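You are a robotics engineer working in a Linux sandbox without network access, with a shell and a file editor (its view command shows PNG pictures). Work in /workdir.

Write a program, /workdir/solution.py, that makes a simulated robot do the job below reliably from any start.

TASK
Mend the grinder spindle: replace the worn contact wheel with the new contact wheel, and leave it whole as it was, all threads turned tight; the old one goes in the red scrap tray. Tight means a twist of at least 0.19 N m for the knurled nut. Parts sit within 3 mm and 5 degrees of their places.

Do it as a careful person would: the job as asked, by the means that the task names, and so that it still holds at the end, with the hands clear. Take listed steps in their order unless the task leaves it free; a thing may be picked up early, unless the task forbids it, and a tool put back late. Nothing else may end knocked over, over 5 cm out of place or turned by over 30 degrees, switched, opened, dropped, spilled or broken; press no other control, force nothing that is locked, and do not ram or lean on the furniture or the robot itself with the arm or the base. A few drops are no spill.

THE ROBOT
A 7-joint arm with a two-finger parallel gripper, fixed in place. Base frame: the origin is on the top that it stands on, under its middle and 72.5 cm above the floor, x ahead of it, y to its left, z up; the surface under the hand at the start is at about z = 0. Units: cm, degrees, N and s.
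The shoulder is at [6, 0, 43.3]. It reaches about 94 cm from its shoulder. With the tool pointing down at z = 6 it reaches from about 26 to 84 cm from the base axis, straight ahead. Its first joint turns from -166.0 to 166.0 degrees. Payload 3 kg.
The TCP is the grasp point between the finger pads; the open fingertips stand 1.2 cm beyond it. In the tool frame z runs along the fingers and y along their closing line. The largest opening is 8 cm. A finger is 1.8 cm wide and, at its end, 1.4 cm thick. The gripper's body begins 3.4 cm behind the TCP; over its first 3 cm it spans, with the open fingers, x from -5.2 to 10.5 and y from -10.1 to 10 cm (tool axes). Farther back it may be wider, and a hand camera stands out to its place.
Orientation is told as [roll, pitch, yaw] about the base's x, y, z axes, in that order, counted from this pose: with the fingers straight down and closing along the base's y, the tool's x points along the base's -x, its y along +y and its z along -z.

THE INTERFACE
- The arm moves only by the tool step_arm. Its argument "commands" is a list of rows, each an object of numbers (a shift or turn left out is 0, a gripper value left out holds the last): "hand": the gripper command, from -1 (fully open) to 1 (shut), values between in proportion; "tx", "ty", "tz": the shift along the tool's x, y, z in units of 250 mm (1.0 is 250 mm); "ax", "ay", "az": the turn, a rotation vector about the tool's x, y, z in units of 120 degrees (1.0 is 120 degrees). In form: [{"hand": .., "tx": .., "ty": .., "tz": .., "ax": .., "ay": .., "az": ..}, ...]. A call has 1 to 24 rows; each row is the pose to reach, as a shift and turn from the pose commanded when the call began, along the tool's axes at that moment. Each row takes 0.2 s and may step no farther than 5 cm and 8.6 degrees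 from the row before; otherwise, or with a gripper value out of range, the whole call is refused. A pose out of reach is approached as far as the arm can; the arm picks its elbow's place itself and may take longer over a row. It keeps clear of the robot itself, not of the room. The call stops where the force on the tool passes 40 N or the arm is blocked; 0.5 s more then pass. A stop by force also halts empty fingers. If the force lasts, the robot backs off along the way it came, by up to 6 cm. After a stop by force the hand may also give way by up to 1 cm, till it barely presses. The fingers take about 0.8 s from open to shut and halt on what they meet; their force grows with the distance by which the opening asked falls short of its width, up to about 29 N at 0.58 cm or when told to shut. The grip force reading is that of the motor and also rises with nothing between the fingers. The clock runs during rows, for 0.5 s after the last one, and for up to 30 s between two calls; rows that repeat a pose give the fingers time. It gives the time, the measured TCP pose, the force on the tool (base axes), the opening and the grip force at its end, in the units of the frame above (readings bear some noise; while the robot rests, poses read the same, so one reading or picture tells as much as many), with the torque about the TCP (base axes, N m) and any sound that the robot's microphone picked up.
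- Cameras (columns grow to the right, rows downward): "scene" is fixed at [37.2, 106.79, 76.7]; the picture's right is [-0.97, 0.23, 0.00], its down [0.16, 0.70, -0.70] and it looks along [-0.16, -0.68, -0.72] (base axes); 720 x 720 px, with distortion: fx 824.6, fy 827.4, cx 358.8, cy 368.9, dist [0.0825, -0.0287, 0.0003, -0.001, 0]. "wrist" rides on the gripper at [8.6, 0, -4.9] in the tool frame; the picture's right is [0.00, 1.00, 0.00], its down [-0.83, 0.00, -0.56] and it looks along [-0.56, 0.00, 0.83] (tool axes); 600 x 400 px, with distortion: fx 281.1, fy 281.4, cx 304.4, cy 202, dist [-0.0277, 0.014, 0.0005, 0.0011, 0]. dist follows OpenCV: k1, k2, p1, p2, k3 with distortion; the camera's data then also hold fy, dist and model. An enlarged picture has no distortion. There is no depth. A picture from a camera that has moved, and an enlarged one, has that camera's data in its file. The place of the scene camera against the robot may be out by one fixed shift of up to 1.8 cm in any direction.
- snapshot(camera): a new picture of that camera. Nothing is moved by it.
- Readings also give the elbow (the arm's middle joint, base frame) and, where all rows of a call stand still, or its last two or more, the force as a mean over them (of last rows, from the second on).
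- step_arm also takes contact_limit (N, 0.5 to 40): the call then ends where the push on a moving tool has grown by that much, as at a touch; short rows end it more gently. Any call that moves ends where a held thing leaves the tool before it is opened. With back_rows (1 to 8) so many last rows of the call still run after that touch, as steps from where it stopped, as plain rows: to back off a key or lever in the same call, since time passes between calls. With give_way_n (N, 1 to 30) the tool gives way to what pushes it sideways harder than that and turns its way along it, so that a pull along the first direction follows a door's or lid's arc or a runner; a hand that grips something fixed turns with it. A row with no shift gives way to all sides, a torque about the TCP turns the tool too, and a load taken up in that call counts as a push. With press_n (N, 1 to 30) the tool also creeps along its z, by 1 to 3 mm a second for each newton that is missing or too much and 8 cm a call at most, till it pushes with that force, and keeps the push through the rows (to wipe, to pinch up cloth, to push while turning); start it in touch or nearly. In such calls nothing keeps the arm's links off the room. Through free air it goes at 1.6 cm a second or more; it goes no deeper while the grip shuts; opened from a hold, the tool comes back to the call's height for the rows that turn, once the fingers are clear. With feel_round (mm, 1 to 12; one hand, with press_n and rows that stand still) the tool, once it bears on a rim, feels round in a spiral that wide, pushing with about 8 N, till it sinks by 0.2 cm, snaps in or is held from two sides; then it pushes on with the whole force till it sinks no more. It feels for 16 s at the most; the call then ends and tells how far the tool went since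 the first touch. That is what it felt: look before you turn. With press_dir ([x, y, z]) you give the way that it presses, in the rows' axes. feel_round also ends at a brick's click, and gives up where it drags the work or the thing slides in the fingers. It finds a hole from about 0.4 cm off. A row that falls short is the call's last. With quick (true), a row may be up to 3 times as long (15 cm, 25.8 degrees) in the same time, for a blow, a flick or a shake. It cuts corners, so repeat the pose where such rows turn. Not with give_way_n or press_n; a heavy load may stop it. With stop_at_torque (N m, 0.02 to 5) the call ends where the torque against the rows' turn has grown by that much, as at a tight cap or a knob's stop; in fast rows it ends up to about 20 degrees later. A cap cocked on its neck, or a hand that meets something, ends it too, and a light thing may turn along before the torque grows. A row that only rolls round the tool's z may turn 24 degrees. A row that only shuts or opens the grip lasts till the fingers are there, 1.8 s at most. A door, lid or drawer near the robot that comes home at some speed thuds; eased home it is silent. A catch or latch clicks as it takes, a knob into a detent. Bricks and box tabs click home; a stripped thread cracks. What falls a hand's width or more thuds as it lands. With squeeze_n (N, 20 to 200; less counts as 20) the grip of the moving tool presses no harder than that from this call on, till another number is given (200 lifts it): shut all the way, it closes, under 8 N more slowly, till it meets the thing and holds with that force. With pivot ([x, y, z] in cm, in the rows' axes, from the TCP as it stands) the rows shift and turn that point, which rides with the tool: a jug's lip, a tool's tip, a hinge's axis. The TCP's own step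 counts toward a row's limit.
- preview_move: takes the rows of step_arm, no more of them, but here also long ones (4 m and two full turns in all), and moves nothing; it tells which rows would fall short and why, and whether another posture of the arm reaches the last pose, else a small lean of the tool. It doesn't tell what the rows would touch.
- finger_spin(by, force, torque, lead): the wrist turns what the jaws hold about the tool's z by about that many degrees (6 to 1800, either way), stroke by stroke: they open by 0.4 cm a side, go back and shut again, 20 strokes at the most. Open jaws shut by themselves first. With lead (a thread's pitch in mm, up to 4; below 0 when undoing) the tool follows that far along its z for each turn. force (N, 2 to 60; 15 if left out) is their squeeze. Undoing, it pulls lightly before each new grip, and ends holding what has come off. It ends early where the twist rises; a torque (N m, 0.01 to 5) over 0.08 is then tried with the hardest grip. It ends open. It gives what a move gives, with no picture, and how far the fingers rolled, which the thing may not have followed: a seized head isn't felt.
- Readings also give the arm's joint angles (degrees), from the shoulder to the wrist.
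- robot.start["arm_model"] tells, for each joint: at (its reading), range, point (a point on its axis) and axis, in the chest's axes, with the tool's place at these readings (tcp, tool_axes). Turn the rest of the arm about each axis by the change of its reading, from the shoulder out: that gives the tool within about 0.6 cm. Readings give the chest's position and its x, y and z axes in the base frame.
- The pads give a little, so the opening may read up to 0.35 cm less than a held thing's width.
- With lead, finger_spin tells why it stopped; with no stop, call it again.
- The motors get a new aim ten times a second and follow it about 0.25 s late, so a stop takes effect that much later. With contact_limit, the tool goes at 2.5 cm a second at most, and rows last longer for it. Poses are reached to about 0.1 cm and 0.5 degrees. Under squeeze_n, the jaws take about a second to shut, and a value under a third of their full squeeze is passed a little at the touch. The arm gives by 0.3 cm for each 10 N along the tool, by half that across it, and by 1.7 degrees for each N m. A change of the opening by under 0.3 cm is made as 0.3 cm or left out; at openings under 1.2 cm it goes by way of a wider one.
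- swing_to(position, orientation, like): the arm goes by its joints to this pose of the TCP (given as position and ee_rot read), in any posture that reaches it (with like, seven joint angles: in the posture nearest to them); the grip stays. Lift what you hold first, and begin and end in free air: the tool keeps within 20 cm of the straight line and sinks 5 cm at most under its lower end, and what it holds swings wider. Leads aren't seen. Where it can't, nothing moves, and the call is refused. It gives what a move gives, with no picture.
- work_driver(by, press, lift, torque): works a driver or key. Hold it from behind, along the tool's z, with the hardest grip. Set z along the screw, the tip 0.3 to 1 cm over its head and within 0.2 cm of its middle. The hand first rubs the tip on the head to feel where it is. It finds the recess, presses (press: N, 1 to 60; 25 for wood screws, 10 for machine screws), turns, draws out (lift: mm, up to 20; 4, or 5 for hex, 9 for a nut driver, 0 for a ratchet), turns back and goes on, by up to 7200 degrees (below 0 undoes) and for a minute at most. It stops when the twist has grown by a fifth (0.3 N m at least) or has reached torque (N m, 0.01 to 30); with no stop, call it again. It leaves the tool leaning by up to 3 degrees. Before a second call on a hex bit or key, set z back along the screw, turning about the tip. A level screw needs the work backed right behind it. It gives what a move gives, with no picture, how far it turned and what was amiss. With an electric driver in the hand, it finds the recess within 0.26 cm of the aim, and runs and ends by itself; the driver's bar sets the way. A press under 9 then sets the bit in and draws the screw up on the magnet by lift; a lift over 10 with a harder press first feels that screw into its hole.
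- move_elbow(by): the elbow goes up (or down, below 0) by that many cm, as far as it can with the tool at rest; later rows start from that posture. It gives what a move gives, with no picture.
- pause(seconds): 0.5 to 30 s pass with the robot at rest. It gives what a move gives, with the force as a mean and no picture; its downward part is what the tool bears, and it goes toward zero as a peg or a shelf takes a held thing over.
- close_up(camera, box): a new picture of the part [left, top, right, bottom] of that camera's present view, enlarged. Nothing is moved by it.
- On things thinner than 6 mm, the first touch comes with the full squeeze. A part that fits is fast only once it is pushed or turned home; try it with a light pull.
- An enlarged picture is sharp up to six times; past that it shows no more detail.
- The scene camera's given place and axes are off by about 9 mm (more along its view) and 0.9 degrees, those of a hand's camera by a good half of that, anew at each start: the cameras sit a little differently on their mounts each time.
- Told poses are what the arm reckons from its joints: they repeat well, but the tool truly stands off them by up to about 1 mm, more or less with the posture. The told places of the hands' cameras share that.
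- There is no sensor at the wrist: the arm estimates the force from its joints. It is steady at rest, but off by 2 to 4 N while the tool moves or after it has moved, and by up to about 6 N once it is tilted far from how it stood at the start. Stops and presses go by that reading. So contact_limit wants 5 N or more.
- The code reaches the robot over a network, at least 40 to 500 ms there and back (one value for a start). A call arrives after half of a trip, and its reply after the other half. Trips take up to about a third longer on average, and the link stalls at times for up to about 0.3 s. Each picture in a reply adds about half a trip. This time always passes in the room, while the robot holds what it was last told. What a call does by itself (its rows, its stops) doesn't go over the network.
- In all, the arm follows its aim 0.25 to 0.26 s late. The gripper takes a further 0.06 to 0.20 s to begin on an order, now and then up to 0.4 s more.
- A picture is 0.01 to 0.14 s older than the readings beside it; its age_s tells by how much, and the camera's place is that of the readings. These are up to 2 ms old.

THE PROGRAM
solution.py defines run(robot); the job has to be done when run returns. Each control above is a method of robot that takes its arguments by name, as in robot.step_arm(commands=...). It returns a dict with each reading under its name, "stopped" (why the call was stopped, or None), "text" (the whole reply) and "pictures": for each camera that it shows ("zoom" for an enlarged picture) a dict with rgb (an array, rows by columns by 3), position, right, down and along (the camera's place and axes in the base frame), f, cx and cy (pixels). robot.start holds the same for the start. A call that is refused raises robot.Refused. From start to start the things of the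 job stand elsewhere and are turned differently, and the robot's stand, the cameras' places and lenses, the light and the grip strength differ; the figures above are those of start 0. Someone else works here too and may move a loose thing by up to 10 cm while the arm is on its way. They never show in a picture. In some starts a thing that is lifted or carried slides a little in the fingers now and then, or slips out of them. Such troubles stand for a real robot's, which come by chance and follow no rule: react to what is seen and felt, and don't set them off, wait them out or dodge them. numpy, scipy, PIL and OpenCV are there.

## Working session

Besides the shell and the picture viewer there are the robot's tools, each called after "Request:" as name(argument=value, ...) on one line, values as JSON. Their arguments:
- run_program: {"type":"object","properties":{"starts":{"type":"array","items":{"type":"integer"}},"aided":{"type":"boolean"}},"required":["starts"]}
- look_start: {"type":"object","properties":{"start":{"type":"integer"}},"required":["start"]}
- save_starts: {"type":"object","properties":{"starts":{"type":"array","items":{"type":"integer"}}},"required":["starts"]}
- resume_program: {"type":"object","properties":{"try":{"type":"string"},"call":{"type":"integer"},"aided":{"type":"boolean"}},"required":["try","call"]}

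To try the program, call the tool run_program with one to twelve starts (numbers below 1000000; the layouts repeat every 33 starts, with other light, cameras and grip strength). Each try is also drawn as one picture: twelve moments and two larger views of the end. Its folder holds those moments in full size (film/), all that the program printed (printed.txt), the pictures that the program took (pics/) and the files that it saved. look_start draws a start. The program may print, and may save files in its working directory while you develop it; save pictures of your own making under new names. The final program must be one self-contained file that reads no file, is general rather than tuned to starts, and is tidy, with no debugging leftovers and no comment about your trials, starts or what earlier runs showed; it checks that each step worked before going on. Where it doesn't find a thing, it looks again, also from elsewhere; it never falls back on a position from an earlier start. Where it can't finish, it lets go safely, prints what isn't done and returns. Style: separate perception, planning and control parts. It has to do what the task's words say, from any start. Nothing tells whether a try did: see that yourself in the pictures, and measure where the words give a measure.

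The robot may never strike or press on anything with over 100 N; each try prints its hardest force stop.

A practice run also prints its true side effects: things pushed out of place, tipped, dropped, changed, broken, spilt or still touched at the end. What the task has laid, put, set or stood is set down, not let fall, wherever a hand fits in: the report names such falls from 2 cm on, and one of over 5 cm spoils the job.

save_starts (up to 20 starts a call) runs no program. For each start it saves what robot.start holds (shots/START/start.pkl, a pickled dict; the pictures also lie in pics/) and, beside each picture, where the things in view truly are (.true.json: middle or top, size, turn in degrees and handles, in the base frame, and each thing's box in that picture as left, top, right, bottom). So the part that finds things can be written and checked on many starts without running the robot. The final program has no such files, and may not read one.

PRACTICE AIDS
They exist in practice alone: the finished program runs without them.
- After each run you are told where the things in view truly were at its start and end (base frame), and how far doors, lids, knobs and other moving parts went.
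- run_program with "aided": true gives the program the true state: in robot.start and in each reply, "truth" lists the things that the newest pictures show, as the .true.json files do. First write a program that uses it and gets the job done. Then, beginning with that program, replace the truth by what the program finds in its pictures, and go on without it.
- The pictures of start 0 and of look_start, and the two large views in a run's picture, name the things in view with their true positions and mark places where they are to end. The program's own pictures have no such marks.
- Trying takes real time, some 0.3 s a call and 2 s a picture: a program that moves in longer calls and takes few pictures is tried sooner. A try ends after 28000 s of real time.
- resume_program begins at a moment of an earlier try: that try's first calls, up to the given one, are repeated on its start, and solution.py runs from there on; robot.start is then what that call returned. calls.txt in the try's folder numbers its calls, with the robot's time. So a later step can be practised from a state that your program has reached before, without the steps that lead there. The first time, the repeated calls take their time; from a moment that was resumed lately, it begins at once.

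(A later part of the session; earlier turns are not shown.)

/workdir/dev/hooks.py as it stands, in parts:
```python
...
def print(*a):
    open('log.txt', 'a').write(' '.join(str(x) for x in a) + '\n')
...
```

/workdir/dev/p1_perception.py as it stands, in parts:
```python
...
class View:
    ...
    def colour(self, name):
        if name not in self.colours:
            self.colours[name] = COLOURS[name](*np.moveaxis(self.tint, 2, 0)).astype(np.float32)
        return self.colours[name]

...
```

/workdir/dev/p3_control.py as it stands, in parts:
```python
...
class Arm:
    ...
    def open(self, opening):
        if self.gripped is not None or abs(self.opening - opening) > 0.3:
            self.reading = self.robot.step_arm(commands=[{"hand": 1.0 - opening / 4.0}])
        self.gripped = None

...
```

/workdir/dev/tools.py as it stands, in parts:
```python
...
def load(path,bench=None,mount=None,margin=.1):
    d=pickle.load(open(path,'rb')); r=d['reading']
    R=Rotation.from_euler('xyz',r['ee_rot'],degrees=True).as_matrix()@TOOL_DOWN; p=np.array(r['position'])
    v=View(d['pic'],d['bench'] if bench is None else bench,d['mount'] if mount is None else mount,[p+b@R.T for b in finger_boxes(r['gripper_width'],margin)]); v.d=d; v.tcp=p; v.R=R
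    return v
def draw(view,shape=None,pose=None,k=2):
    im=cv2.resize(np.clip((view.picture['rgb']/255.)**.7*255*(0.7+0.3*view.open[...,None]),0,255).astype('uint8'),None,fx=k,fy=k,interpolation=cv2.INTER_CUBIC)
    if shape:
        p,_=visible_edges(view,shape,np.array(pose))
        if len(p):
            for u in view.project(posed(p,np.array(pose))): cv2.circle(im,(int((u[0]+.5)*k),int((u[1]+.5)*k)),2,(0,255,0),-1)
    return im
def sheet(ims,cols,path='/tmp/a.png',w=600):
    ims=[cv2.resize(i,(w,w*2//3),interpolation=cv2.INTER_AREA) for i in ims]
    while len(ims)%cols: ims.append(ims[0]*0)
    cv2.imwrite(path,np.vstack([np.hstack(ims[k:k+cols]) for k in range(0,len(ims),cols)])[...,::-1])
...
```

View /tmp/a.png

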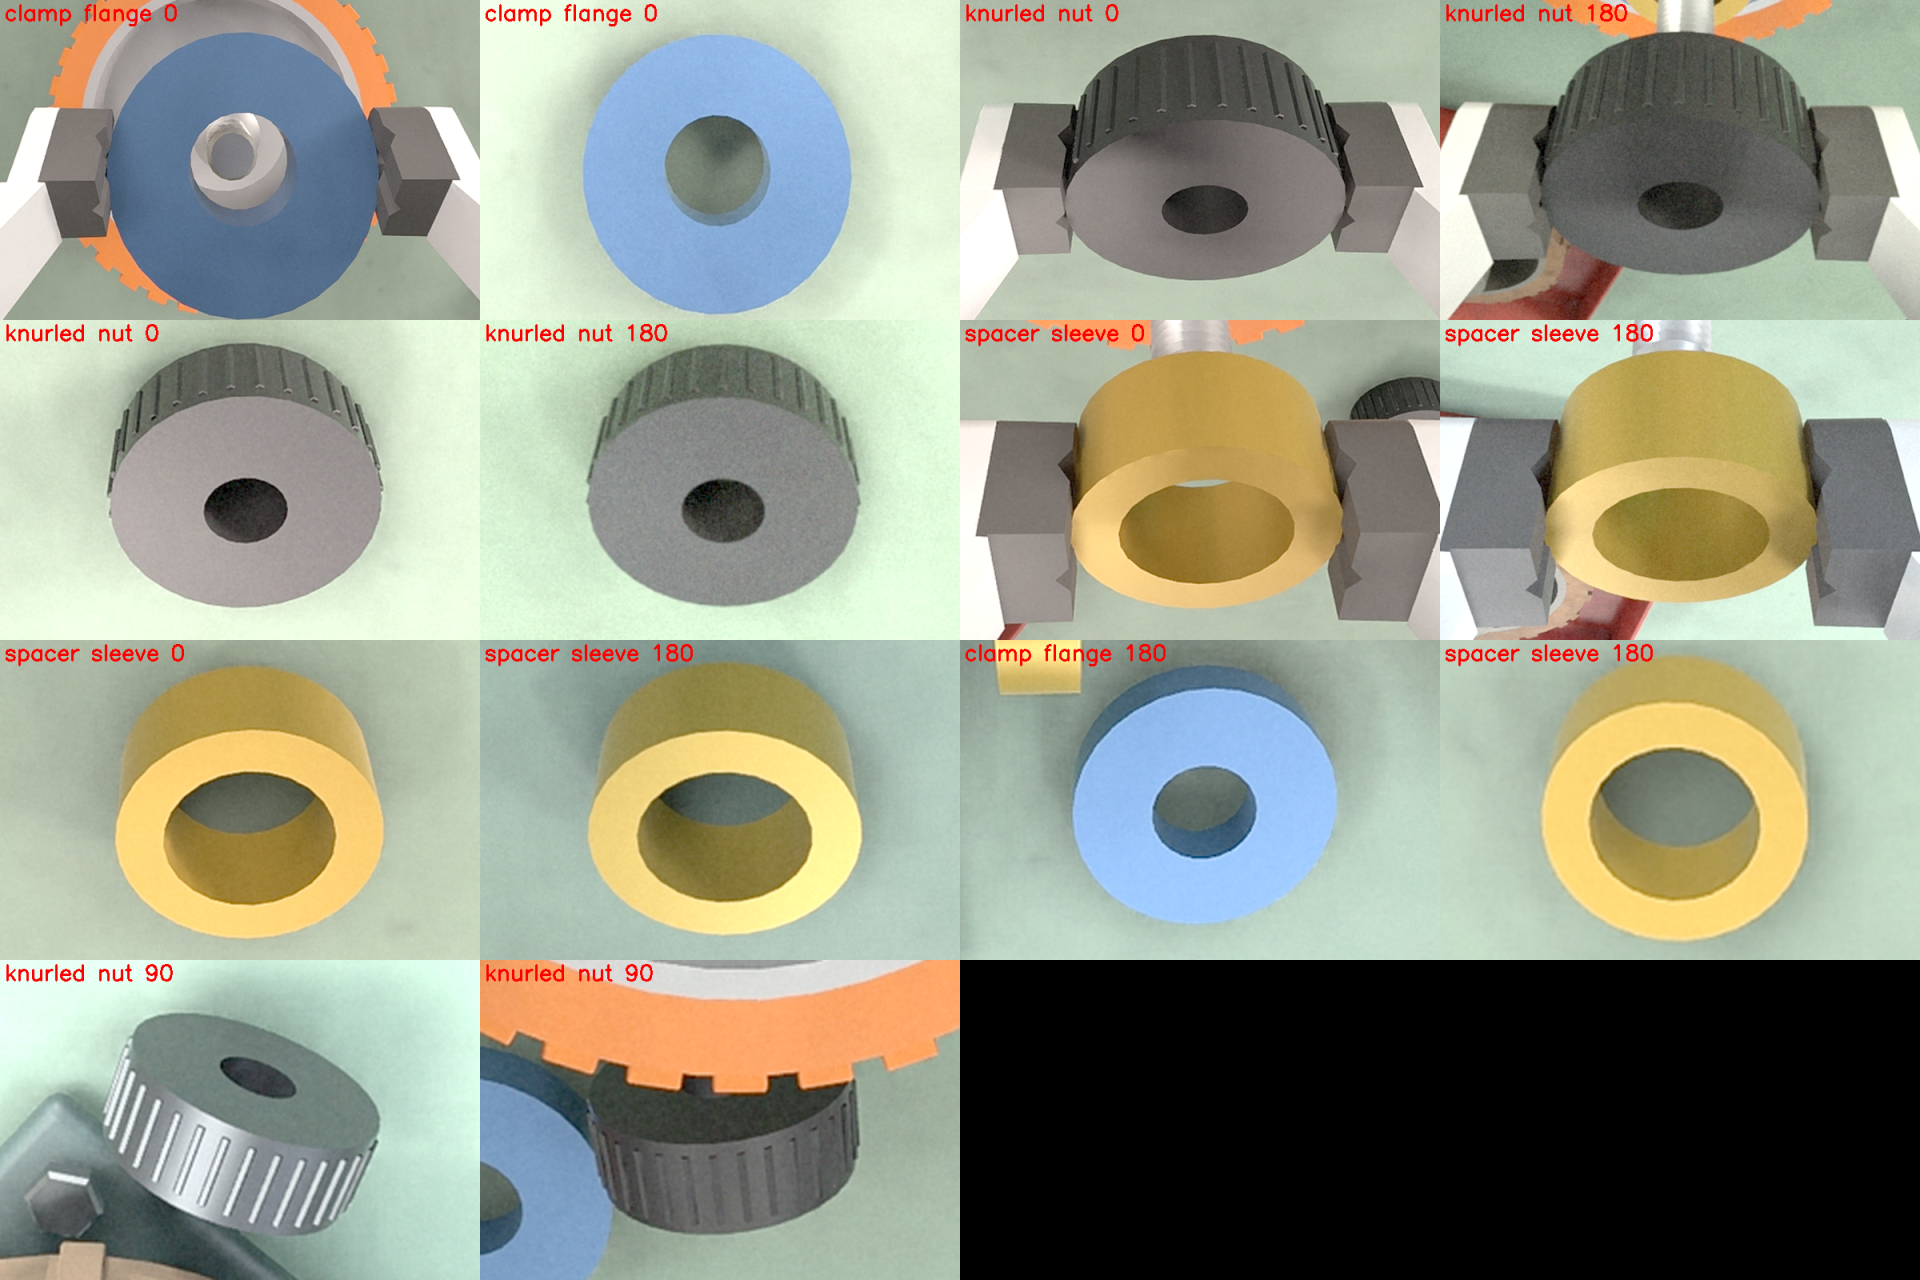

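View /tmp/b.png

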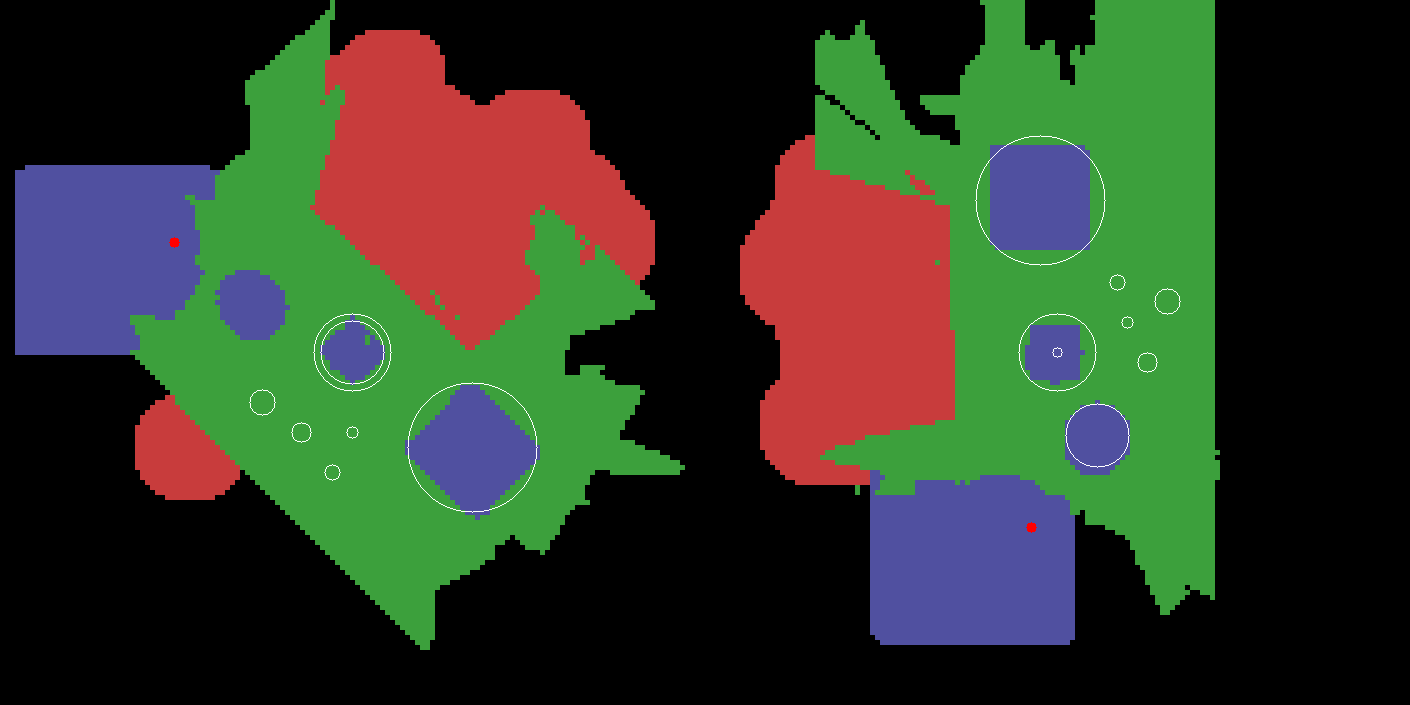

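```bash
cd /workdir; cat > /tmp/l.py <<'EOF'
exec(open('/workdir/dev/tools.py').read())
ims=[]
vs=[load(f'runs/038_start11/v{n:03d}.pkl') for n in (23,24,25)]
print([x for x in vs[0].d['truth'] if 'nut' in x['name']])
for v in vs: ims.append(draw(v))
for v in vs: ims.append(np.dstack([(v.colour('black')*v.open*255).astype('uint8')]*3))
sheet(ims,3,w=600)
EOF
python3 /tmp/l.py
```

```text
[{'name': 'knurled nut', 'centre': [48.6, -13.8, 7.7], 'size': [4.2, 4.2, 1.6], 'yaw': -119.0, 'tilt': 74, 'foot_top_z': [5.5, 10.0]}]
```

View /tmp/a.png

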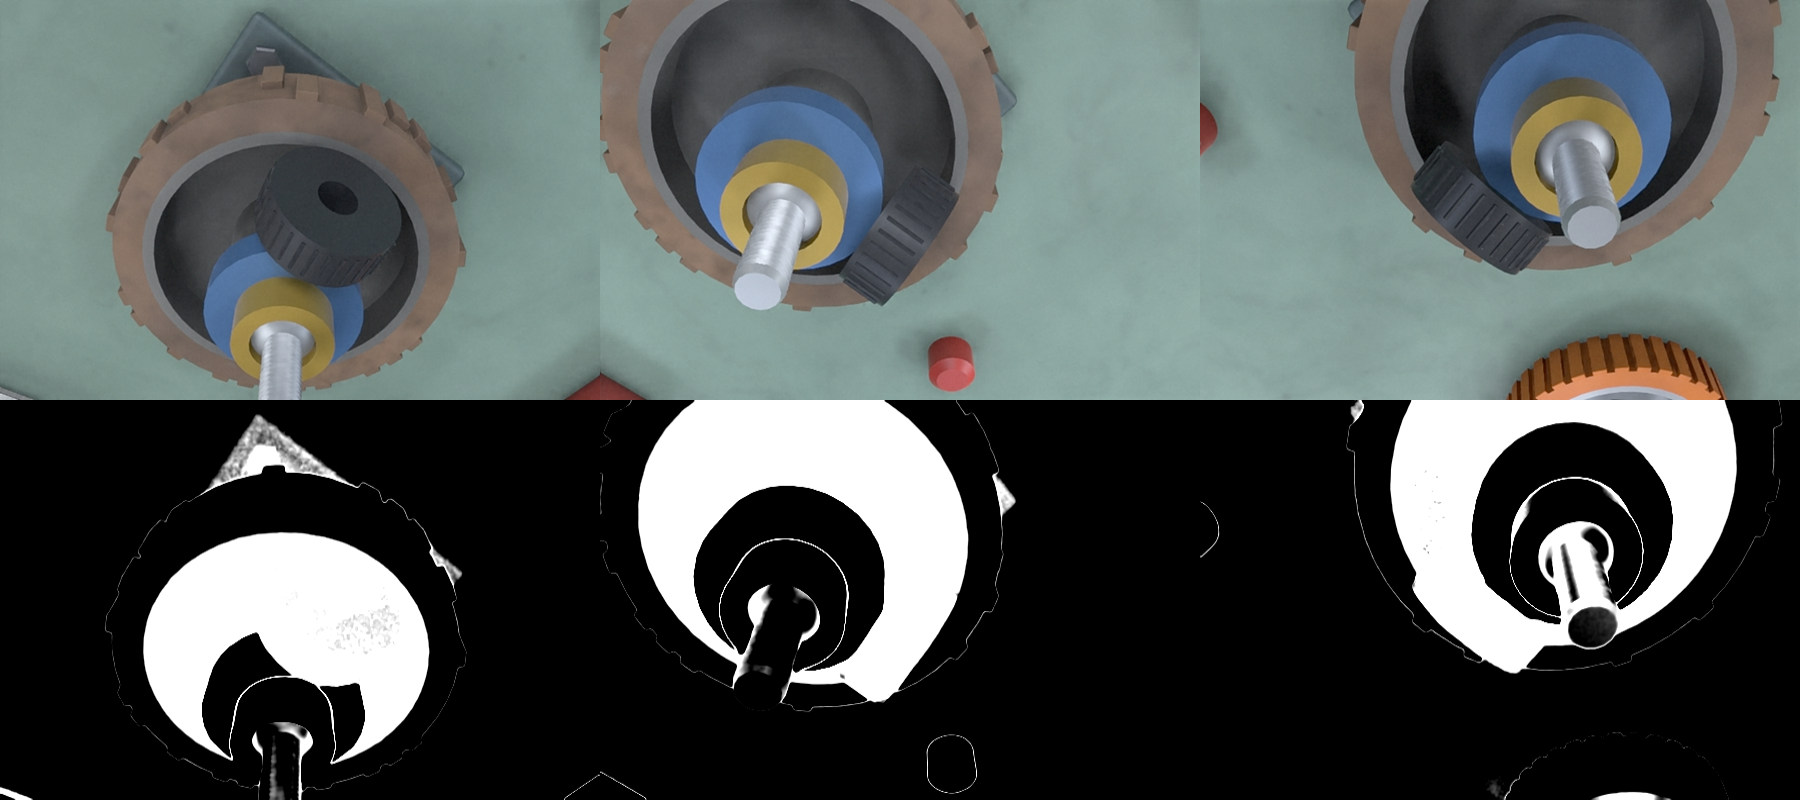

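```bash
cd /workdir && wc -l dev/p*.py && cat dev/p0_head.py && cat dev/build.sh && cat dev/sub.py && cat dev/dropcfg
```

```text
  159 dev/p0_head.py
  323 dev/p1_perception.py
  234 dev/p2_planning.py
  172 dev/p3_control.py
  486 dev/p4_job.py
 1374 total
"""Replace the contact wheel of the grinder spindle.

The cap, nut, sleeve and flange are taken off and parked on the bench, the worn wheel goes into the
scrap tray, the new wheel onto the shaft, and the rest goes back on in reverse order.  The shaft is
longer than the fingers, so the flange and the wheels are held with the hand leaning, which lets
the shaft pass between the gripper's body and its camera.

Units: cm, degrees, N; all places are in the robot's base frame, with the bench top at z = 0.
"""
from contextlib import suppress
from dataclasses import dataclass, replace
from itertools import islice

import cv2
import numpy as np
from scipy.optimize import least_squares
from scipy.spatial.transform import Rotation


class Trouble(Exception):
    """The job cannot be finished."""


class Setback(Trouble):
    """A step failed, and may be tried again."""


# ======================================================================================
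# The parts and the hand
# ======================================================================================

@dataclass(frozen=True)
class Shape:
    """A body of revolution, with heights counted from its foot."""
    rings: tuple        # what it is made of: (inner radius, outer radius, bottom, top)
    edges: tuple = ()   # its sharp circular edges: (radius, height)
    marks: tuple = ()   # circles that show a colour (+1) or lack it (-1): (colour, radius, height, sign)

    @property
    def radius(self):
        return max(ring[1] for ring in self.rings)

    @property
    def height(self):
        return max(ring[3] for ring in self.rings)

    @property
    def reversible(self):
        return len(self.rings) == 1

    def raised(self, by):
        return Shape(tuple((a, b, low + by, high + by) for a, b, low, high in self.rings),
                     tuple((r, z + by) for r, z in self.edges),
                     tuple((c, r, z + by, s) for c, r, z, s in self.marks))

    def __add__(self, other):
        return Shape(self.rings + other.rings, self.edges + other.edges, self.marks + other.marks)


def collar(colour, bore, radius, height):
    return Shape(((bore, radius, 0.0, height),),
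                 ((radius, 0.0), (radius, height), (bore, height), (bore, 0.0)),
                 ((colour, 0.8 * radius, height, 1), (colour, 0.8 * radius, 0.1, 1),
                  (colour, radius + 0.6 * height + 0.3, height / 2, -1)))


def wheel(colour):
    return Shape(((1.025, 2.1, 0.0, 4.0), (2.1, 4.8, 0.0, 0.6), (4.8, 6.5, 0.0, 2.5)),
                 ((1.025, 4.0), (2.1, 4.0), (5.2, 2.5), (4.8, 2.5)),
                 ((colour, 5.5, 2.5, 1), (colour, 5.95, 2.5, 1), (colour, 4.4, 2.5, -1), (colour, 8.6, 1.5, -1)))


@dataclass(frozen=True)
class Part:
    name: str
    shape: Shape
    seat: float     # height of its foot on the spindle
    width: float    # diameter where it is gripped
    grip: float     # height of the TCP above its foot
    lean: float     # how far the hand leans to hold it
    slack: float = 2.2      # how much wider the fingers open for it

    @property
    def opening(self):
        return min(self.width + self.slack, 7.8)


CAP_SHAPE = Shape(((0.0, 1.2, 0.0, 1.6), (0.0, 1.0, 1.6, 1.8), (0.0, 0.8, 1.8, 2.0)),
                  ((0.65, 0.0), (1.2, 0.0), (1.2, 1.6), (0.8, 2.0)),
                  (("red", 0.7, 1.7, 1), ("red", 0.9, 0.2, 1), ("red", 2.6, 1.0, -1)))
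CAP = Part("thread cap", CAP_SHAPE, 12.1, 2.4, 1.4, 0.0)
NUT = Part("knurled nut", collar("black", 0.64, 2.1, 1.6), 10.08, 4.2, 1.4, 0.0)
SLEEVE = Part("spacer sleeve", collar("brass", 1.025, 1.6, 1.4), 8.6, 3.2, 1.4, 0.0)
FLANGE = Part("clamp flange", collar("blue", 1.025, 2.6, 1.2), 7.4, 5.2, 1.62, 45.0)
WORN_WHEEL = Part("worn contact wheel", wheel("brown"), 3.4, 4.2, 3.3, 45.0)
NEW_WHEEL = Part("new contact wheel", wheel("orange"), 3.4, 4.2, 3.3, 45.0)

STACK = (WORN_WHEEL, FLANGE, SLEEVE, NUT, CAP)      # from the bottom up

STUD_TOP = 13.05
SPINDLE_BASE = Shape(((0.0, 7.8, 0.0, 1.4), (0.0, 3.6, 0.0, 3.4)))
SHAFT = Shape(((0.0, 1.0, 0.0, 9.5), (0.0, 0.6, 9.5, 12.9)), ((0.5, STUD_TOP),))
THREAD_PITCH_MM = 1.75
THREAD_START = 11.15            # the nut's foot, where it meets its thread
NUT_TORQUE = 0.24               # N m that the nut has to withstand
NUT_TORQUE_SNUG = 0.35          # N m that it is given after that, if the grip allows
TRAY = Shape(((0.0, 13.0, 0.0, 3.0),))
TRAY_SIDE = 19.0
TRAY_FLOOR = 0.4

SHOULDER = np.array([6.0, 0.0, 43.3])
WRIST_LENGTH = 20.7             # from the TCP back along the tool
WRIST_OFFSET = 8.8              # and from there to the end of the forearm
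WRIST_NEAREST = 24.0            # which should keep this far from the shoulder
STAND_CORNERS = np.array([[-24.0, -13.0], [13.0, 21.0]])    # the plate that the robot stands on
STAND_TOP = 10.0
TOOL_DOWN = np.diag([-1.0, 1.0, -1.0])
TRAVEL_HEIGHT = 17.8            # of the TCP: the empty hand clears the spindle
SKIM_HEIGHT = 15.6              # of the TCP: its fingertips only just do
HEADROOM = 1.0                  # between a carried part and what it passes over
LITTLE_THINGS_TOP = 1.7         # a carried part keeps above this anywhere on the bench
LOOKOUT_HEIGHT = 34.0           # of the TCP: the hand clears all that stands on the bench


def spindle_with(parts):
    return sum((part.shape.raised(part.seat) for part in parts), SHAFT)


def tool_axes(yaw, lean):
    """The tool's axes with its camera side raised by `lean`; at yaw 0 the camera is on the -x side."""
    return (Rotation.from_euler("z", yaw, degrees=True).as_matrix() @ TOOL_DOWN
            @ Rotation.from_euler("y", lean, degrees=True).as_matrix())


def tipping(pose):
    """A thing's pose is the place of its foot and the turn (about x and y, radians) that tips it."""
    return Rotation.from_rotvec([pose[3], pose[4], 0.0])


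def posed(points, pose):
    return tipping(pose).apply(points) + pose[:3]


def heading(yaw):
    return np.array([np.cos(np.radians(yaw)), np.sin(np.radians(yaw))])


def bearing(xy):
    """The direction in which a place lies from the arm's first joint."""
    return float(np.degrees(np.arctan2(xy[1] - SHOULDER[1], xy[0] - SHOULDER[0])))


def finger_boxes(opening, margin=0.0):
    """The corners of boxes that hold the fingers, in tool axes."""
    pieces = (((1.25 + margin, 0.0, 1.45), (-0.65 - margin, 0.0, 1.45)),
              ((-0.65, 0.9, 1.6), (-2.2, 1.5, 2.7)), ((-2.0, 0.8, 2.8), (-3.4, 0.8, 2.8)))
    return [np.array([(x, side * (opening / 2 + y), z) for z, inner, outer in piece
                      for y in (inner - margin, outer + margin) for x in (-0.95 - margin, 0.95 + margin)])
            for piece in pieces for side in (-1, 1)]
#!/bin/bash
cd /workdir/dev; cat p0_head.py p1_perception.py p2_planning.py p3_control.py p4_job.py > ../solution.py
[ "$1" = final ] || cat hooks.py >> ../solution.py
[ -n "$2" ] && cat $2 >> ../solution.py
cd ..; python3 -c "import runpy; runpy.run_path('solution.py')"
def sub(path, old, new, count=1):
    s=open(path).read(); assert s.count(old)>=1, (path, old); open(path,'w').write(s.replace(old,new,count))
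P0='dev/p0_head.py'; P1='dev/p1_perception.py'; P2='dev/p2_planning.py'; P3='dev/p3_control.py'; P4='dev/p4_job.py'
dict(p=dict(cap=0.4,nut=0.5,sleeve=0.5,flange=0.5,wheel=0.0), r=dict(cap=(5.5,9.0)))
```

```bash
cd /workdir && cat dev/p2_planning.py
```

```text
# ======================================================================================
# Planning
# ======================================================================================

def box_points(low, high, step=1.4):
    """Points on the faces of a box."""
    ticks = [np.linspace(a, b, int(np.ceil((b - a) / step)) + 1) for a, b in zip(low, high)]
    points = np.stack(np.meshgrid(*ticks), axis=-1).reshape(-1, 3)
    return points[((points == low) | (points == high)).any(axis=1)]


HAND_BODY = np.vstack([
    box_points((-2.2, -10.3, -9.8), (2.2, 10.3, -3.4)), box_points((-5.3, -1.7, -8.3), (-2.2, 1.7, -4.4)),
    [(x, y, z) for x, z in ((9.5, -4.8), (11.0, -6.9), (7.6, -6.2), (6.0, -7.5), (4.0, -8.0)) for y in (-1.2, 0, 1.2)],
    box_points((-3.2, -9.0, -14.5), (3.2, 9.0, -10.2)),
    *(circle(np.interp(back, (9, 11, 16, 21, 28), (3.5, 5, 5.5, 7, 6)), -back, 28) for back in np.arange(9, 29, 1.5))])


def hand_points(opening):
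    """Points on the outside of the fingers, the hand and the wrist, in tool axes."""
    return np.vstack([*finger_boxes(opening), HAND_BODY])


def from_stand(xy):
    """The level offsets of places from the nearest point of the robot's plate."""
    return xy - np.clip(xy, *STAND_CORNERS)


def stands_upright(shape, pose):
    up = tipping(pose).apply([0, 0, 1])[2]
    return (abs(up) if shape.reversible else up) > 0.996 and posed(outline(shape, 0.0), pose)[:, 2].min() < 0.25


def righting(shape, axis, yaw, lean):
    """For a shape that is gripped with its axis pointing so: the lean at which the hand then holds it
    most nearly upright, and by how many degrees it is still tipped."""
    leans = np.array(sorted(range(-20, 46, 5), key=lambda other: abs(other - lean)), float)
    ups = np.array([tool_axes(yaw, other)[2] for other in leans]) @ (axis @ tool_axes(yaw, lean))
    tips = np.degrees(np.arccos(np.clip(np.abs(ups) if shape.reversible else ups, -1.0, 1.0))).round(-1)
    return leans[tips.argmin()], tips.min()


class Bench:
    """What stands on the bench: the known things, and walls wherever something large and pale,
    such as the leaflet, hides it."""
    HALF = 70
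    WALL_HEIGHT = 28.0
    ROUGH = ("base", "tray")    # square things, known only by the circle around them

    def __init__(self, spindle):
        self.spindle = spindle
        self.cells = grid(spindle, self.HALF, 1.0)
        self.bare = np.zeros(self.cells.shape[:2], bool)
        self.pale = np.zeros(self.cells.shape[:2], bool)
        self.low = np.linalg.norm(from_stand(self.cells), axis=2) < 2.0
        self.things = {}
        self.setbacks = []      # the poses of the hand at which the present step has failed
        self.note("base", spindle, SPINDLE_BASE)
        self.note_stack(STACK)

    def note_stack(self, parts):
        self.note("spindle", self.spindle, spindle_with(parts))

    def note(self, name, xy, shape):
        self.things[name] = (np.array(xy, float), shape)
        self.low |= np.linalg.norm(self.cells - xy, axis=2) < shape.radius + 3.0

    def forget(self, name):
        self.things.pop(name, None)

    def rule_out(self, xy):
        self.bare &= np.linalg.norm(self.cells - xy, axis=2) > 3.0

    def shown(self, view, colour):
        pixels = view.project(np.dstack([self.cells, np.zeros(self.bare.shape)]))
        return view.sample(view.colour(colour) * view.open, pixels) > 0.5

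    def add_view(self, view):
        self.bare |= self.shown(view, "bench")
        self.pale |= self.shown(view, "pale")

    def add_rough_view(self, view):
        self.bare |= self.distance_map(self.shown(view, "bench")) > 1.5

    def walls(self):
        unknown = ~(self.bare | self.low)
        patches = cv2.blur((self.pale & unknown).astype(np.float32), (7, 7)) > 0.6
        return unknown & (self.distance_map(~patches) < 10.0)

    def distance_map(self, free):
        free = cv2.medianBlur(free.astype(np.uint8), 3)
        return cv2.distanceTransform(free, cv2.DIST_L2, 5) - cv2.distanceTransform(1 - free, cv2.DIST_L2, 5)

    def at(self, image, xy):
        index = np.clip(np.round(xy - self.cells[0, 0]).astype(int), 0, 2 * self.HALF)
        return image[index[..., 1], index[..., 0]]

    def columns(self, xy, ignore):
        """For each ring of the known things: how far outside it the places are, and its top."""
        yield np.linalg.norm(from_stand(xy), axis=-1), STAND_TOP
        for name, (middle, shape) in self.things.items():
            if name not in ignore:
                distance = np.linalg.norm(xy - middle, axis=-1)
                yield from ((distance - radius, top) for _, radius, _, top in shape.rings)

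    def tops(self, xy, spare, ignore=()):
        """The height of the highest thing within `spare` of each place."""
        return np.max([top * (gap < spare) for gap, top in self.columns(xy, ignore)], axis=0)

    def clearance(self, points, ignore):
        """For each set of points (sets by points by 3): how near it comes to anything, from above."""
        xy, z = points[..., :2], points[..., 2]
        gaps = [np.maximum(self.at(self.distance_map(~self.walls()), xy) - 1.0, z - self.WALL_HEIGHT),
                np.linalg.norm(xy - SHOULDER[:2], axis=-1) - 9.0,
                *(np.maximum(gap, z - top) for gap, top in self.columns(xy, ignore))]
        return np.min(gaps, axis=0).min(axis=-1)

    def overhang(self, points):
        """For each set of points: how far it stands out over ground that has not been seen."""
        return np.maximum(-self.at(self.distance_map(self.bare | self.low), points[..., :2]), 0.0).max(axis=-1)

    def failures(self, xy, yaws):
        """For each yaw: how often the hand has failed near that place, turned like that."""
        return sum(np.abs(yaws - pose[3]) < 35.0 for pose in self.setbacks if np.linalg.norm(pose[:2] - xy) < 2.0)

    def is_roomy(self, part, xy):
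        """Whether a part that stands there is well clear of all else, and has not given trouble."""
        return (self.tops(xy, part.shape.radius + 2.0, [part.name]) == 0.0
                and sum(np.linalg.norm(pose[:2] - xy) < 2.0 for pose in self.setbacks) < 2)

    def yaws(self, tcp, lean, opening, ignore):
        """The yaws at which the hand can come straight down to that place, the best first."""
        turns = np.arange(-80, 121, 10)
        yaws = bearing(tcp) + turns
        axes = np.array([tool_axes(yaw, lean) for yaw in yaws])
        hands = tcp + hand_points(opening) @ axes.transpose(0, 2, 1)
        room = self.clearance(hands, ignore)
        stretch = np.linalg.norm(tcp - WRIST_LENGTH * axes[:, :, 2] - SHOULDER, axis=1)
        cost = (0.02 * np.abs(turns) + np.maximum(2.8 - room, 0) ** 2 + 0.2 * np.maximum(stretch - 68.0, 0)
                + 0.06 * self.overhang(hands) + self.failures(tcp[:2], yaws))
        return [yaws[k] for k in np.argsort(cost) if room[k] > 0.3]

    def odd_grasps(self, part, pose):
        """Ways to take a part that lies anyhow, across a diameter or else by its faces, the best first.
        Each is the pose of the hand, and the part as a lump that is held with the lean that rights it."""
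        shape, axis = part.shape, tipping(pose).apply([0, 0, 1])
        middle = pose[:3] + axis * max(shape.height / 2, shape.height - 0.7)
        lowest = posed(outline(shape, 0.0), pose)[:, 2].min()
        grasps = []
        for yaw in bearing(middle) + np.arange(-110, 200, 5):
            along = abs(axis[:2] @ heading(yaw + 90))
            skew = min(along, np.sqrt(max(1.0 - along ** 2, 0.0)))
            width = part.width if along < 0.5 else shape.height
            for lean in (-30, -15, 0, 15, 30, 45) if skew < 0.12 else ():
                axes = tool_axes(yaw, lean)
                if shape.radius > 3.0 and -axis @ axes[:, 2] < 0.64:
                    continue        # the gripper's body would meet the rim
                fingers = np.vstack(finger_boxes(width + 1.2)) @ axes.T
                ground = np.maximum(self.tops(middle[:2] + fingers[:, :2], 0.1, [part.name, *self.ROUGH]), lowest)
                tcp = np.r_[middle[:2], max(middle[2], (ground - fingers[:, 2]).max() + 0.12)]
                if tcp[2] - middle[2] < 1.15:
                    grasps.append((np.r_[tcp, yaw, lean], width, skew, tcp + fingers, tcp + HAND_BODY @ axes.T))
        if not grasps:
            return
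        hands, widths, skews, fingers, bodies = map(np.array, zip(*grasps))
        room = np.minimum(self.clearance(bodies, [part.name]), 2.0 * bodies[..., 2].min(axis=1))
        leans, tips = np.array([righting(shape, axis, *hand[3:]) for hand in hands]).T
        cost = (0.05 * tips + 8.0 * skews + 0.01 * np.abs(hands[:, 3] - bearing(middle)) + 0.01 * np.abs(hands[:, 4])
                + np.maximum(2.0 - room, 0) ** 2 + 2.0 * np.maximum(0.8 - self.clearance(fingers - [0, 0, 0.1], [part.name]), 0)
                + 0.06 * self.overhang(bodies) + 2.0 * self.failures(middle[:2], hands[:, 3]))
        for k in np.argsort(cost):
            if room[k] > 0.5:
                reach = np.linalg.norm(posed(outline(shape, 0.0), pose) - hands[k, :3], axis=1).max()
                lump = Shape(((0.0, reach, 0.0, 2 * reach),))
                yield hands[k], replace(part, shape=lump, width=widths[k], grip=reach, lean=leans[k], slack=1.2)

    def lifting_place(self, xy, radius):
        """The nearest place from which a part can be lifted off the bench, past the wheel and the robot's plate."""
        for offset, spare in ((xy - self.spindle, NEW_WHEEL.shape.radius + 0.5), (from_stand(xy), 1.5)):
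            distance = np.linalg.norm(offset)
            xy = xy + (offset / distance if distance > 0.1 else heading(bearing(xy))) * max(radius + spare - distance, 0.0)
        return xy

    def parking_places(self, part):
        """Bare places where the part can be left and fetched again, the best first."""
        places = self.cells[::2, ::2].reshape(-1, 2)
        reach = np.linalg.norm(places - SHOULDER[:2], axis=1)
        good = (self.at(self.distance_map(self.bare), places) > 6.0) & (reach > 36.0) & (reach < 64.0)
        places = places[good & (self.tops(places, part.shape.radius + 5.0, [part.name]) == 0.0)]
        places = places[np.argsort(np.linalg.norm(places - self.spindle, axis=1))[:150]]
        if not len(places):
            return places
        hands = np.array([[*xy, part.grip] + hand_points(part.opening) @ tool_axes(bearing(xy), part.lean).T
                          for xy in places])
        cramped = np.maximum(2.5 - self.clearance(hands, [part.name]), 0.0)
        exposed = np.maximum(20.0 - self.at(self.distance_map(~self.walls()), places), 0.0)
        cost = (np.linalg.norm(places - self.spindle, axis=1) + 4.0 * cramped ** 2 + 0.2 * self.overhang(hands)
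                + 0.5 * exposed)
        return places[np.argsort(cost)]

    def low_way(self, begin, end, part):
        """Poses along the straight way between two, with the held part no higher than it has to be:
        the less far it can fall, the better."""
        change = np.abs(np.subtract(end, begin))
        length = np.hypot(*change[:2])
        way = np.linspace(begin, end, int(max(length / 0.4, change[3:].max() / 3.0)) + 2)
        hand = hand_points(part.width)
        underside = np.vstack([circle(r, -part.grip, 40) for r in np.linspace(0.1, part.shape.radius, 7)])
        for pose in way:
            points = np.vstack([underside, hand @ tool_axes(*pose[3:]).T])
            tops = np.maximum(self.tops(pose[:2] + points[:, :2], 0.8), LITTLE_THINGS_TOP)
            pose[2] = (tops - points[:, 2]).max() + HEADROOM
        heights = np.minimum(np.maximum.accumulate(way[:, 2]), np.maximum.accumulate(way[::-1, 2])[::-1])
        steps = np.arange(len(way)) * max(length / len(way), 0.2)
        way[:, 2] = (heights - 3.0 * np.abs(steps[:, None] - steps)).max(axis=1)
        return way


def unfolded(pose):
    """The pose, moved out from the robot where the elbow would have to fold too far.  Only poses
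    above the spindle's top are moved: lower down the wrist is far enough from the shoulder."""
    wrist = pose[:3] - WRIST_LENGTH * tool_axes(*pose[3:])[:, 2] - SHOULDER
    least = WRIST_OFFSET + np.sqrt(max(WRIST_NEAREST ** 2 - wrist[2] ** 2, 0.0))
    lacking = min(least - np.hypot(*wrist[:2]), 3.0 * (pose[2] - SKIM_HEIGHT))
    return pose + np.r_[heading(bearing(pose)) * max(lacking, 0.0), 0, 0, 0]


def upright_leg(begin, end):
    """The poses of a way straight up or down, with those at which `unfolded` bends it."""
    low, high = sorted((begin[2], end[2]))
    bends = sorted((z for z in (SKIM_HEIGHT, TRAVEL_HEIGHT, 28.0) if low + 0.1 < z < high - 0.1), reverse=end[2] < begin[2])
    return np.array([[*end[:2], z, *end[3:]] for z in (*bends, end[2])])
```

```bash
cd /workdir && cat dev/p3_control.py
```

```text
# ======================================================================================
# Control
# ======================================================================================

class Arm:
    """Moves the tool through poses: x, y, z, yaw and lean.  The yaw is not wrapped, so that the
    wrist is always wound back the way it came."""
    ROWS_PER_CALL = 20

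    def __init__(self, robot):
        self.robot = robot
        self.reading = robot.start
        self.gripped = None         # the opening at which the fingers shut on something
        self.anchor()

    @property
    def position(self):
        return np.array(self.reading["position"], float)

    @property
    def axes(self):
        return Rotation.from_euler("xyz", self.reading["ee_rot"], degrees=True).as_matrix() @ TOOL_DOWN

    @property
    def opening(self):
        return self.reading["gripper_width"]

    @property
    def holding(self):
        return self.gripped is not None and self.gripped > 0.5 and abs(self.opening - self.gripped) < 0.3

    @property
    def pose(self):
        return np.array([*self.aim, self.yaw, self.lean])

    def told(self, words):
        return words in self.reading["text"]

    def anchor(self):
        """Take the measured pose for the commanded one."""
        self.aim, self.aim_axes = self.position, self.axes
        x, y, z = self.aim_axes.T
        wound = bearing(self.aim) - self.reading["joint angles"][6]
        self.yaw = wound + (np.degrees(np.arctan2(-y[0], y[1])) - wound + 180.0) % 360.0 - 180.0
        self.lean = float(np.degrees(np.arctan2(x[2], -z[2])))

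    def rows(self, way):
        rows, last = [], np.zeros(3)
        for *point, yaw, lean in way:
            shift = self.aim_axes.T @ (point - self.aim)
            turn = Rotation.from_matrix(self.aim_axes.T @ tool_axes(yaw, lean)).as_rotvec(degrees=True)
            if np.linalg.norm(turn - last) > 180.0:
                turn *= 1.0 - 360.0 / np.linalg.norm(turn)
            last = turn
            rows.append(dict(zip(("tx", "ty", "tz", "ax", "ay", "az"), map(float, (*shift / 25.0, *turn / 120.0)))))
        return rows

    def follow(self, way, step=3.5, turn=7.5, touch=None):
        """Move through poses, by `step` cm and `turn` degrees a row at most.  With `touch` (N) the move
        ends at a push that strong.  Tells whether it went all the way."""
        way = np.vstack([self.pose, way])
        changes = np.diff(way, axis=0)
        efforts = np.maximum(np.linalg.norm(changes[:, :3], axis=1) / step, np.linalg.norm(changes[:, 3:], axis=1) / turn)
        progress = np.r_[0.0, np.cumsum(efforts + 1e-6)]
        count = int(np.ceil(progress[-1]))
        shares = np.ones(count) if touch or count == 1 else np.r_[0.5, np.ones(count - 1), 0.5, 0.2]
        marks = progress[-1] * np.cumsum(shares) / shares.sum()
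        poses = np.array([np.interp(marks, progress, column) for column in way.T]).T
        guard = {"contact_limit": touch} if touch else {}
        for rows in np.array_split(poses, -(-len(poses) // self.ROWS_PER_CALL)):
            self.reading = self.robot.step_arm(commands=self.rows(rows), **guard)
            if self.told("left the tool"):
                self.gripped = 0.0
            line = rows[-1, :3] - self.aim
            if self.told("row's line") and line.any():
                self.aim = self.aim + line * (line @ (self.position - self.aim)) / (line @ line)
                return False
            if self.reading["stopped"] or self.told("out of reach") or np.linalg.norm(self.position - rows[-1, :3]) > 1.5:
                self.anchor()
                return False
            self.aim, (self.yaw, self.lean) = rows[-1, :3], rows[-1, 3:]
            self.aim_axes = tool_axes(self.yaw, self.lean)
        return True

    def move(self, point, **how):
        """A straight move that keeps the tool's turn."""
        return self.follow([*point, self.yaw, self.lean], **how)

    def complete(self, way, **how):
        """A move that has to go all the way, and must not lose what is held."""
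        held = self.holding
        arrived = self.follow(way, **how)
        if held and not self.holding:
            raise Setback("it slipped out of the fingers")
        if not arrived:
            raise Setback(f"the arm did not get there ({self.reading['stopped'] or 'out of reach'})")

    def go(self, point, **how):
        self.complete([*point, self.yaw, self.lean], **how)

    def rise(self, height, **how):
        if self.aim[2] < height - 0.1:
            self.go([*self.aim[:2], height], **how)

    def settle(self, pose):
        """Go to a pose in free air, and take out what the arm is off by."""
        pose = np.asarray(pose, float)
        for _ in range(3):
            if not np.allclose(self.pose, pose, atol=0.005):
                self.complete(pose, step=1.5)
            turned = Rotation.from_matrix(self.axes.T @ tool_axes(*pose[3:])).magnitude()
            if np.linalg.norm(self.position - pose[:3]) < 0.06 and turned < np.radians(0.4):
                return
            self.anchor()
        self.complete(pose, step=1.5)

    def way_over(self, pose):
        """The legs of the way up to travelling height, across, and down to a pose."""
        pose = np.asarray(pose, float)
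        if np.linalg.norm(self.aim[:2] - pose[:2]) < 1.5 and np.abs(self.pose[3:] - pose[3:]).sum() < 4.0:
            return [unfolded(pose)[None]]
        top = np.linspace(self.pose, pose, 5)
        top[:, 2] = max(TRAVEL_HEIGHT, self.aim[2], pose[2])
        return [np.array([unfolded(p) for p in leg]) for leg in (upright_leg(self.pose, top[0]), top[1:],
                                                                 upright_leg(top[-1], pose))]

    def travel(self, pose):
        """Take the empty hand to a pose."""
        legs = self.way_over(pose)
        for leg in legs:
            if not np.allclose(leg[-1], self.pose, atol=0.1):
                self.complete(leg)
        self.settle(legs[-1][-1])

    def get_clear(self, height):
        """Take the empty hand up to that height."""
        if self.aim[2] < height - 0.1:
            self.complete([unfolded(p) for p in upright_leg(self.pose, np.r_[self.aim[:2], height, self.pose[3:]])])

    def reaches(self, pose):
        rows = self.rows(np.vstack(self.way_over(pose)))
        return self.robot.preview_move(commands=rows)["text"].startswith("every row")

    def raise_elbow(self):
        self.reading = self.robot.move_elbow(by=20.0)
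        self.anchor()

    def open(self, opening):
        if self.gripped is not None or abs(self.opening - opening) > 0.3:
            self.reading = self.robot.step_arm(commands=[{"hand": 1.0 - opening / 4.0}])
        self.gripped = None

    def close(self):
        self.reading = self.robot.step_arm(commands=[{"hand": 1.0}])
        self.gripped = self.opening

    def feel_down(self, force):
        """Press straight down, and feel round for the way where the held part bears on a rim."""
        self.reading = self.robot.step_arm(commands=[{}, {}], press_n=force, feel_round=4.0,
                                           press_dir=[float(v) for v in -self.aim_axes[2]])
        if self.told("left the tool"):
            self.gripped = 0.0
        self.anchor()

    def spin(self, degrees, torque=None):
        """Turn what is between the fingers along the nut's thread."""
        limit = {"torque": torque} if torque else {}
        self.reading = self.robot.finger_spin(by=degrees, lead=float(np.sign(degrees) * THREAD_PITCH_MM), **limit)
        self.gripped = self.opening if self.reading["grip_force"] > 3.0 else None
        self.anchor()
```

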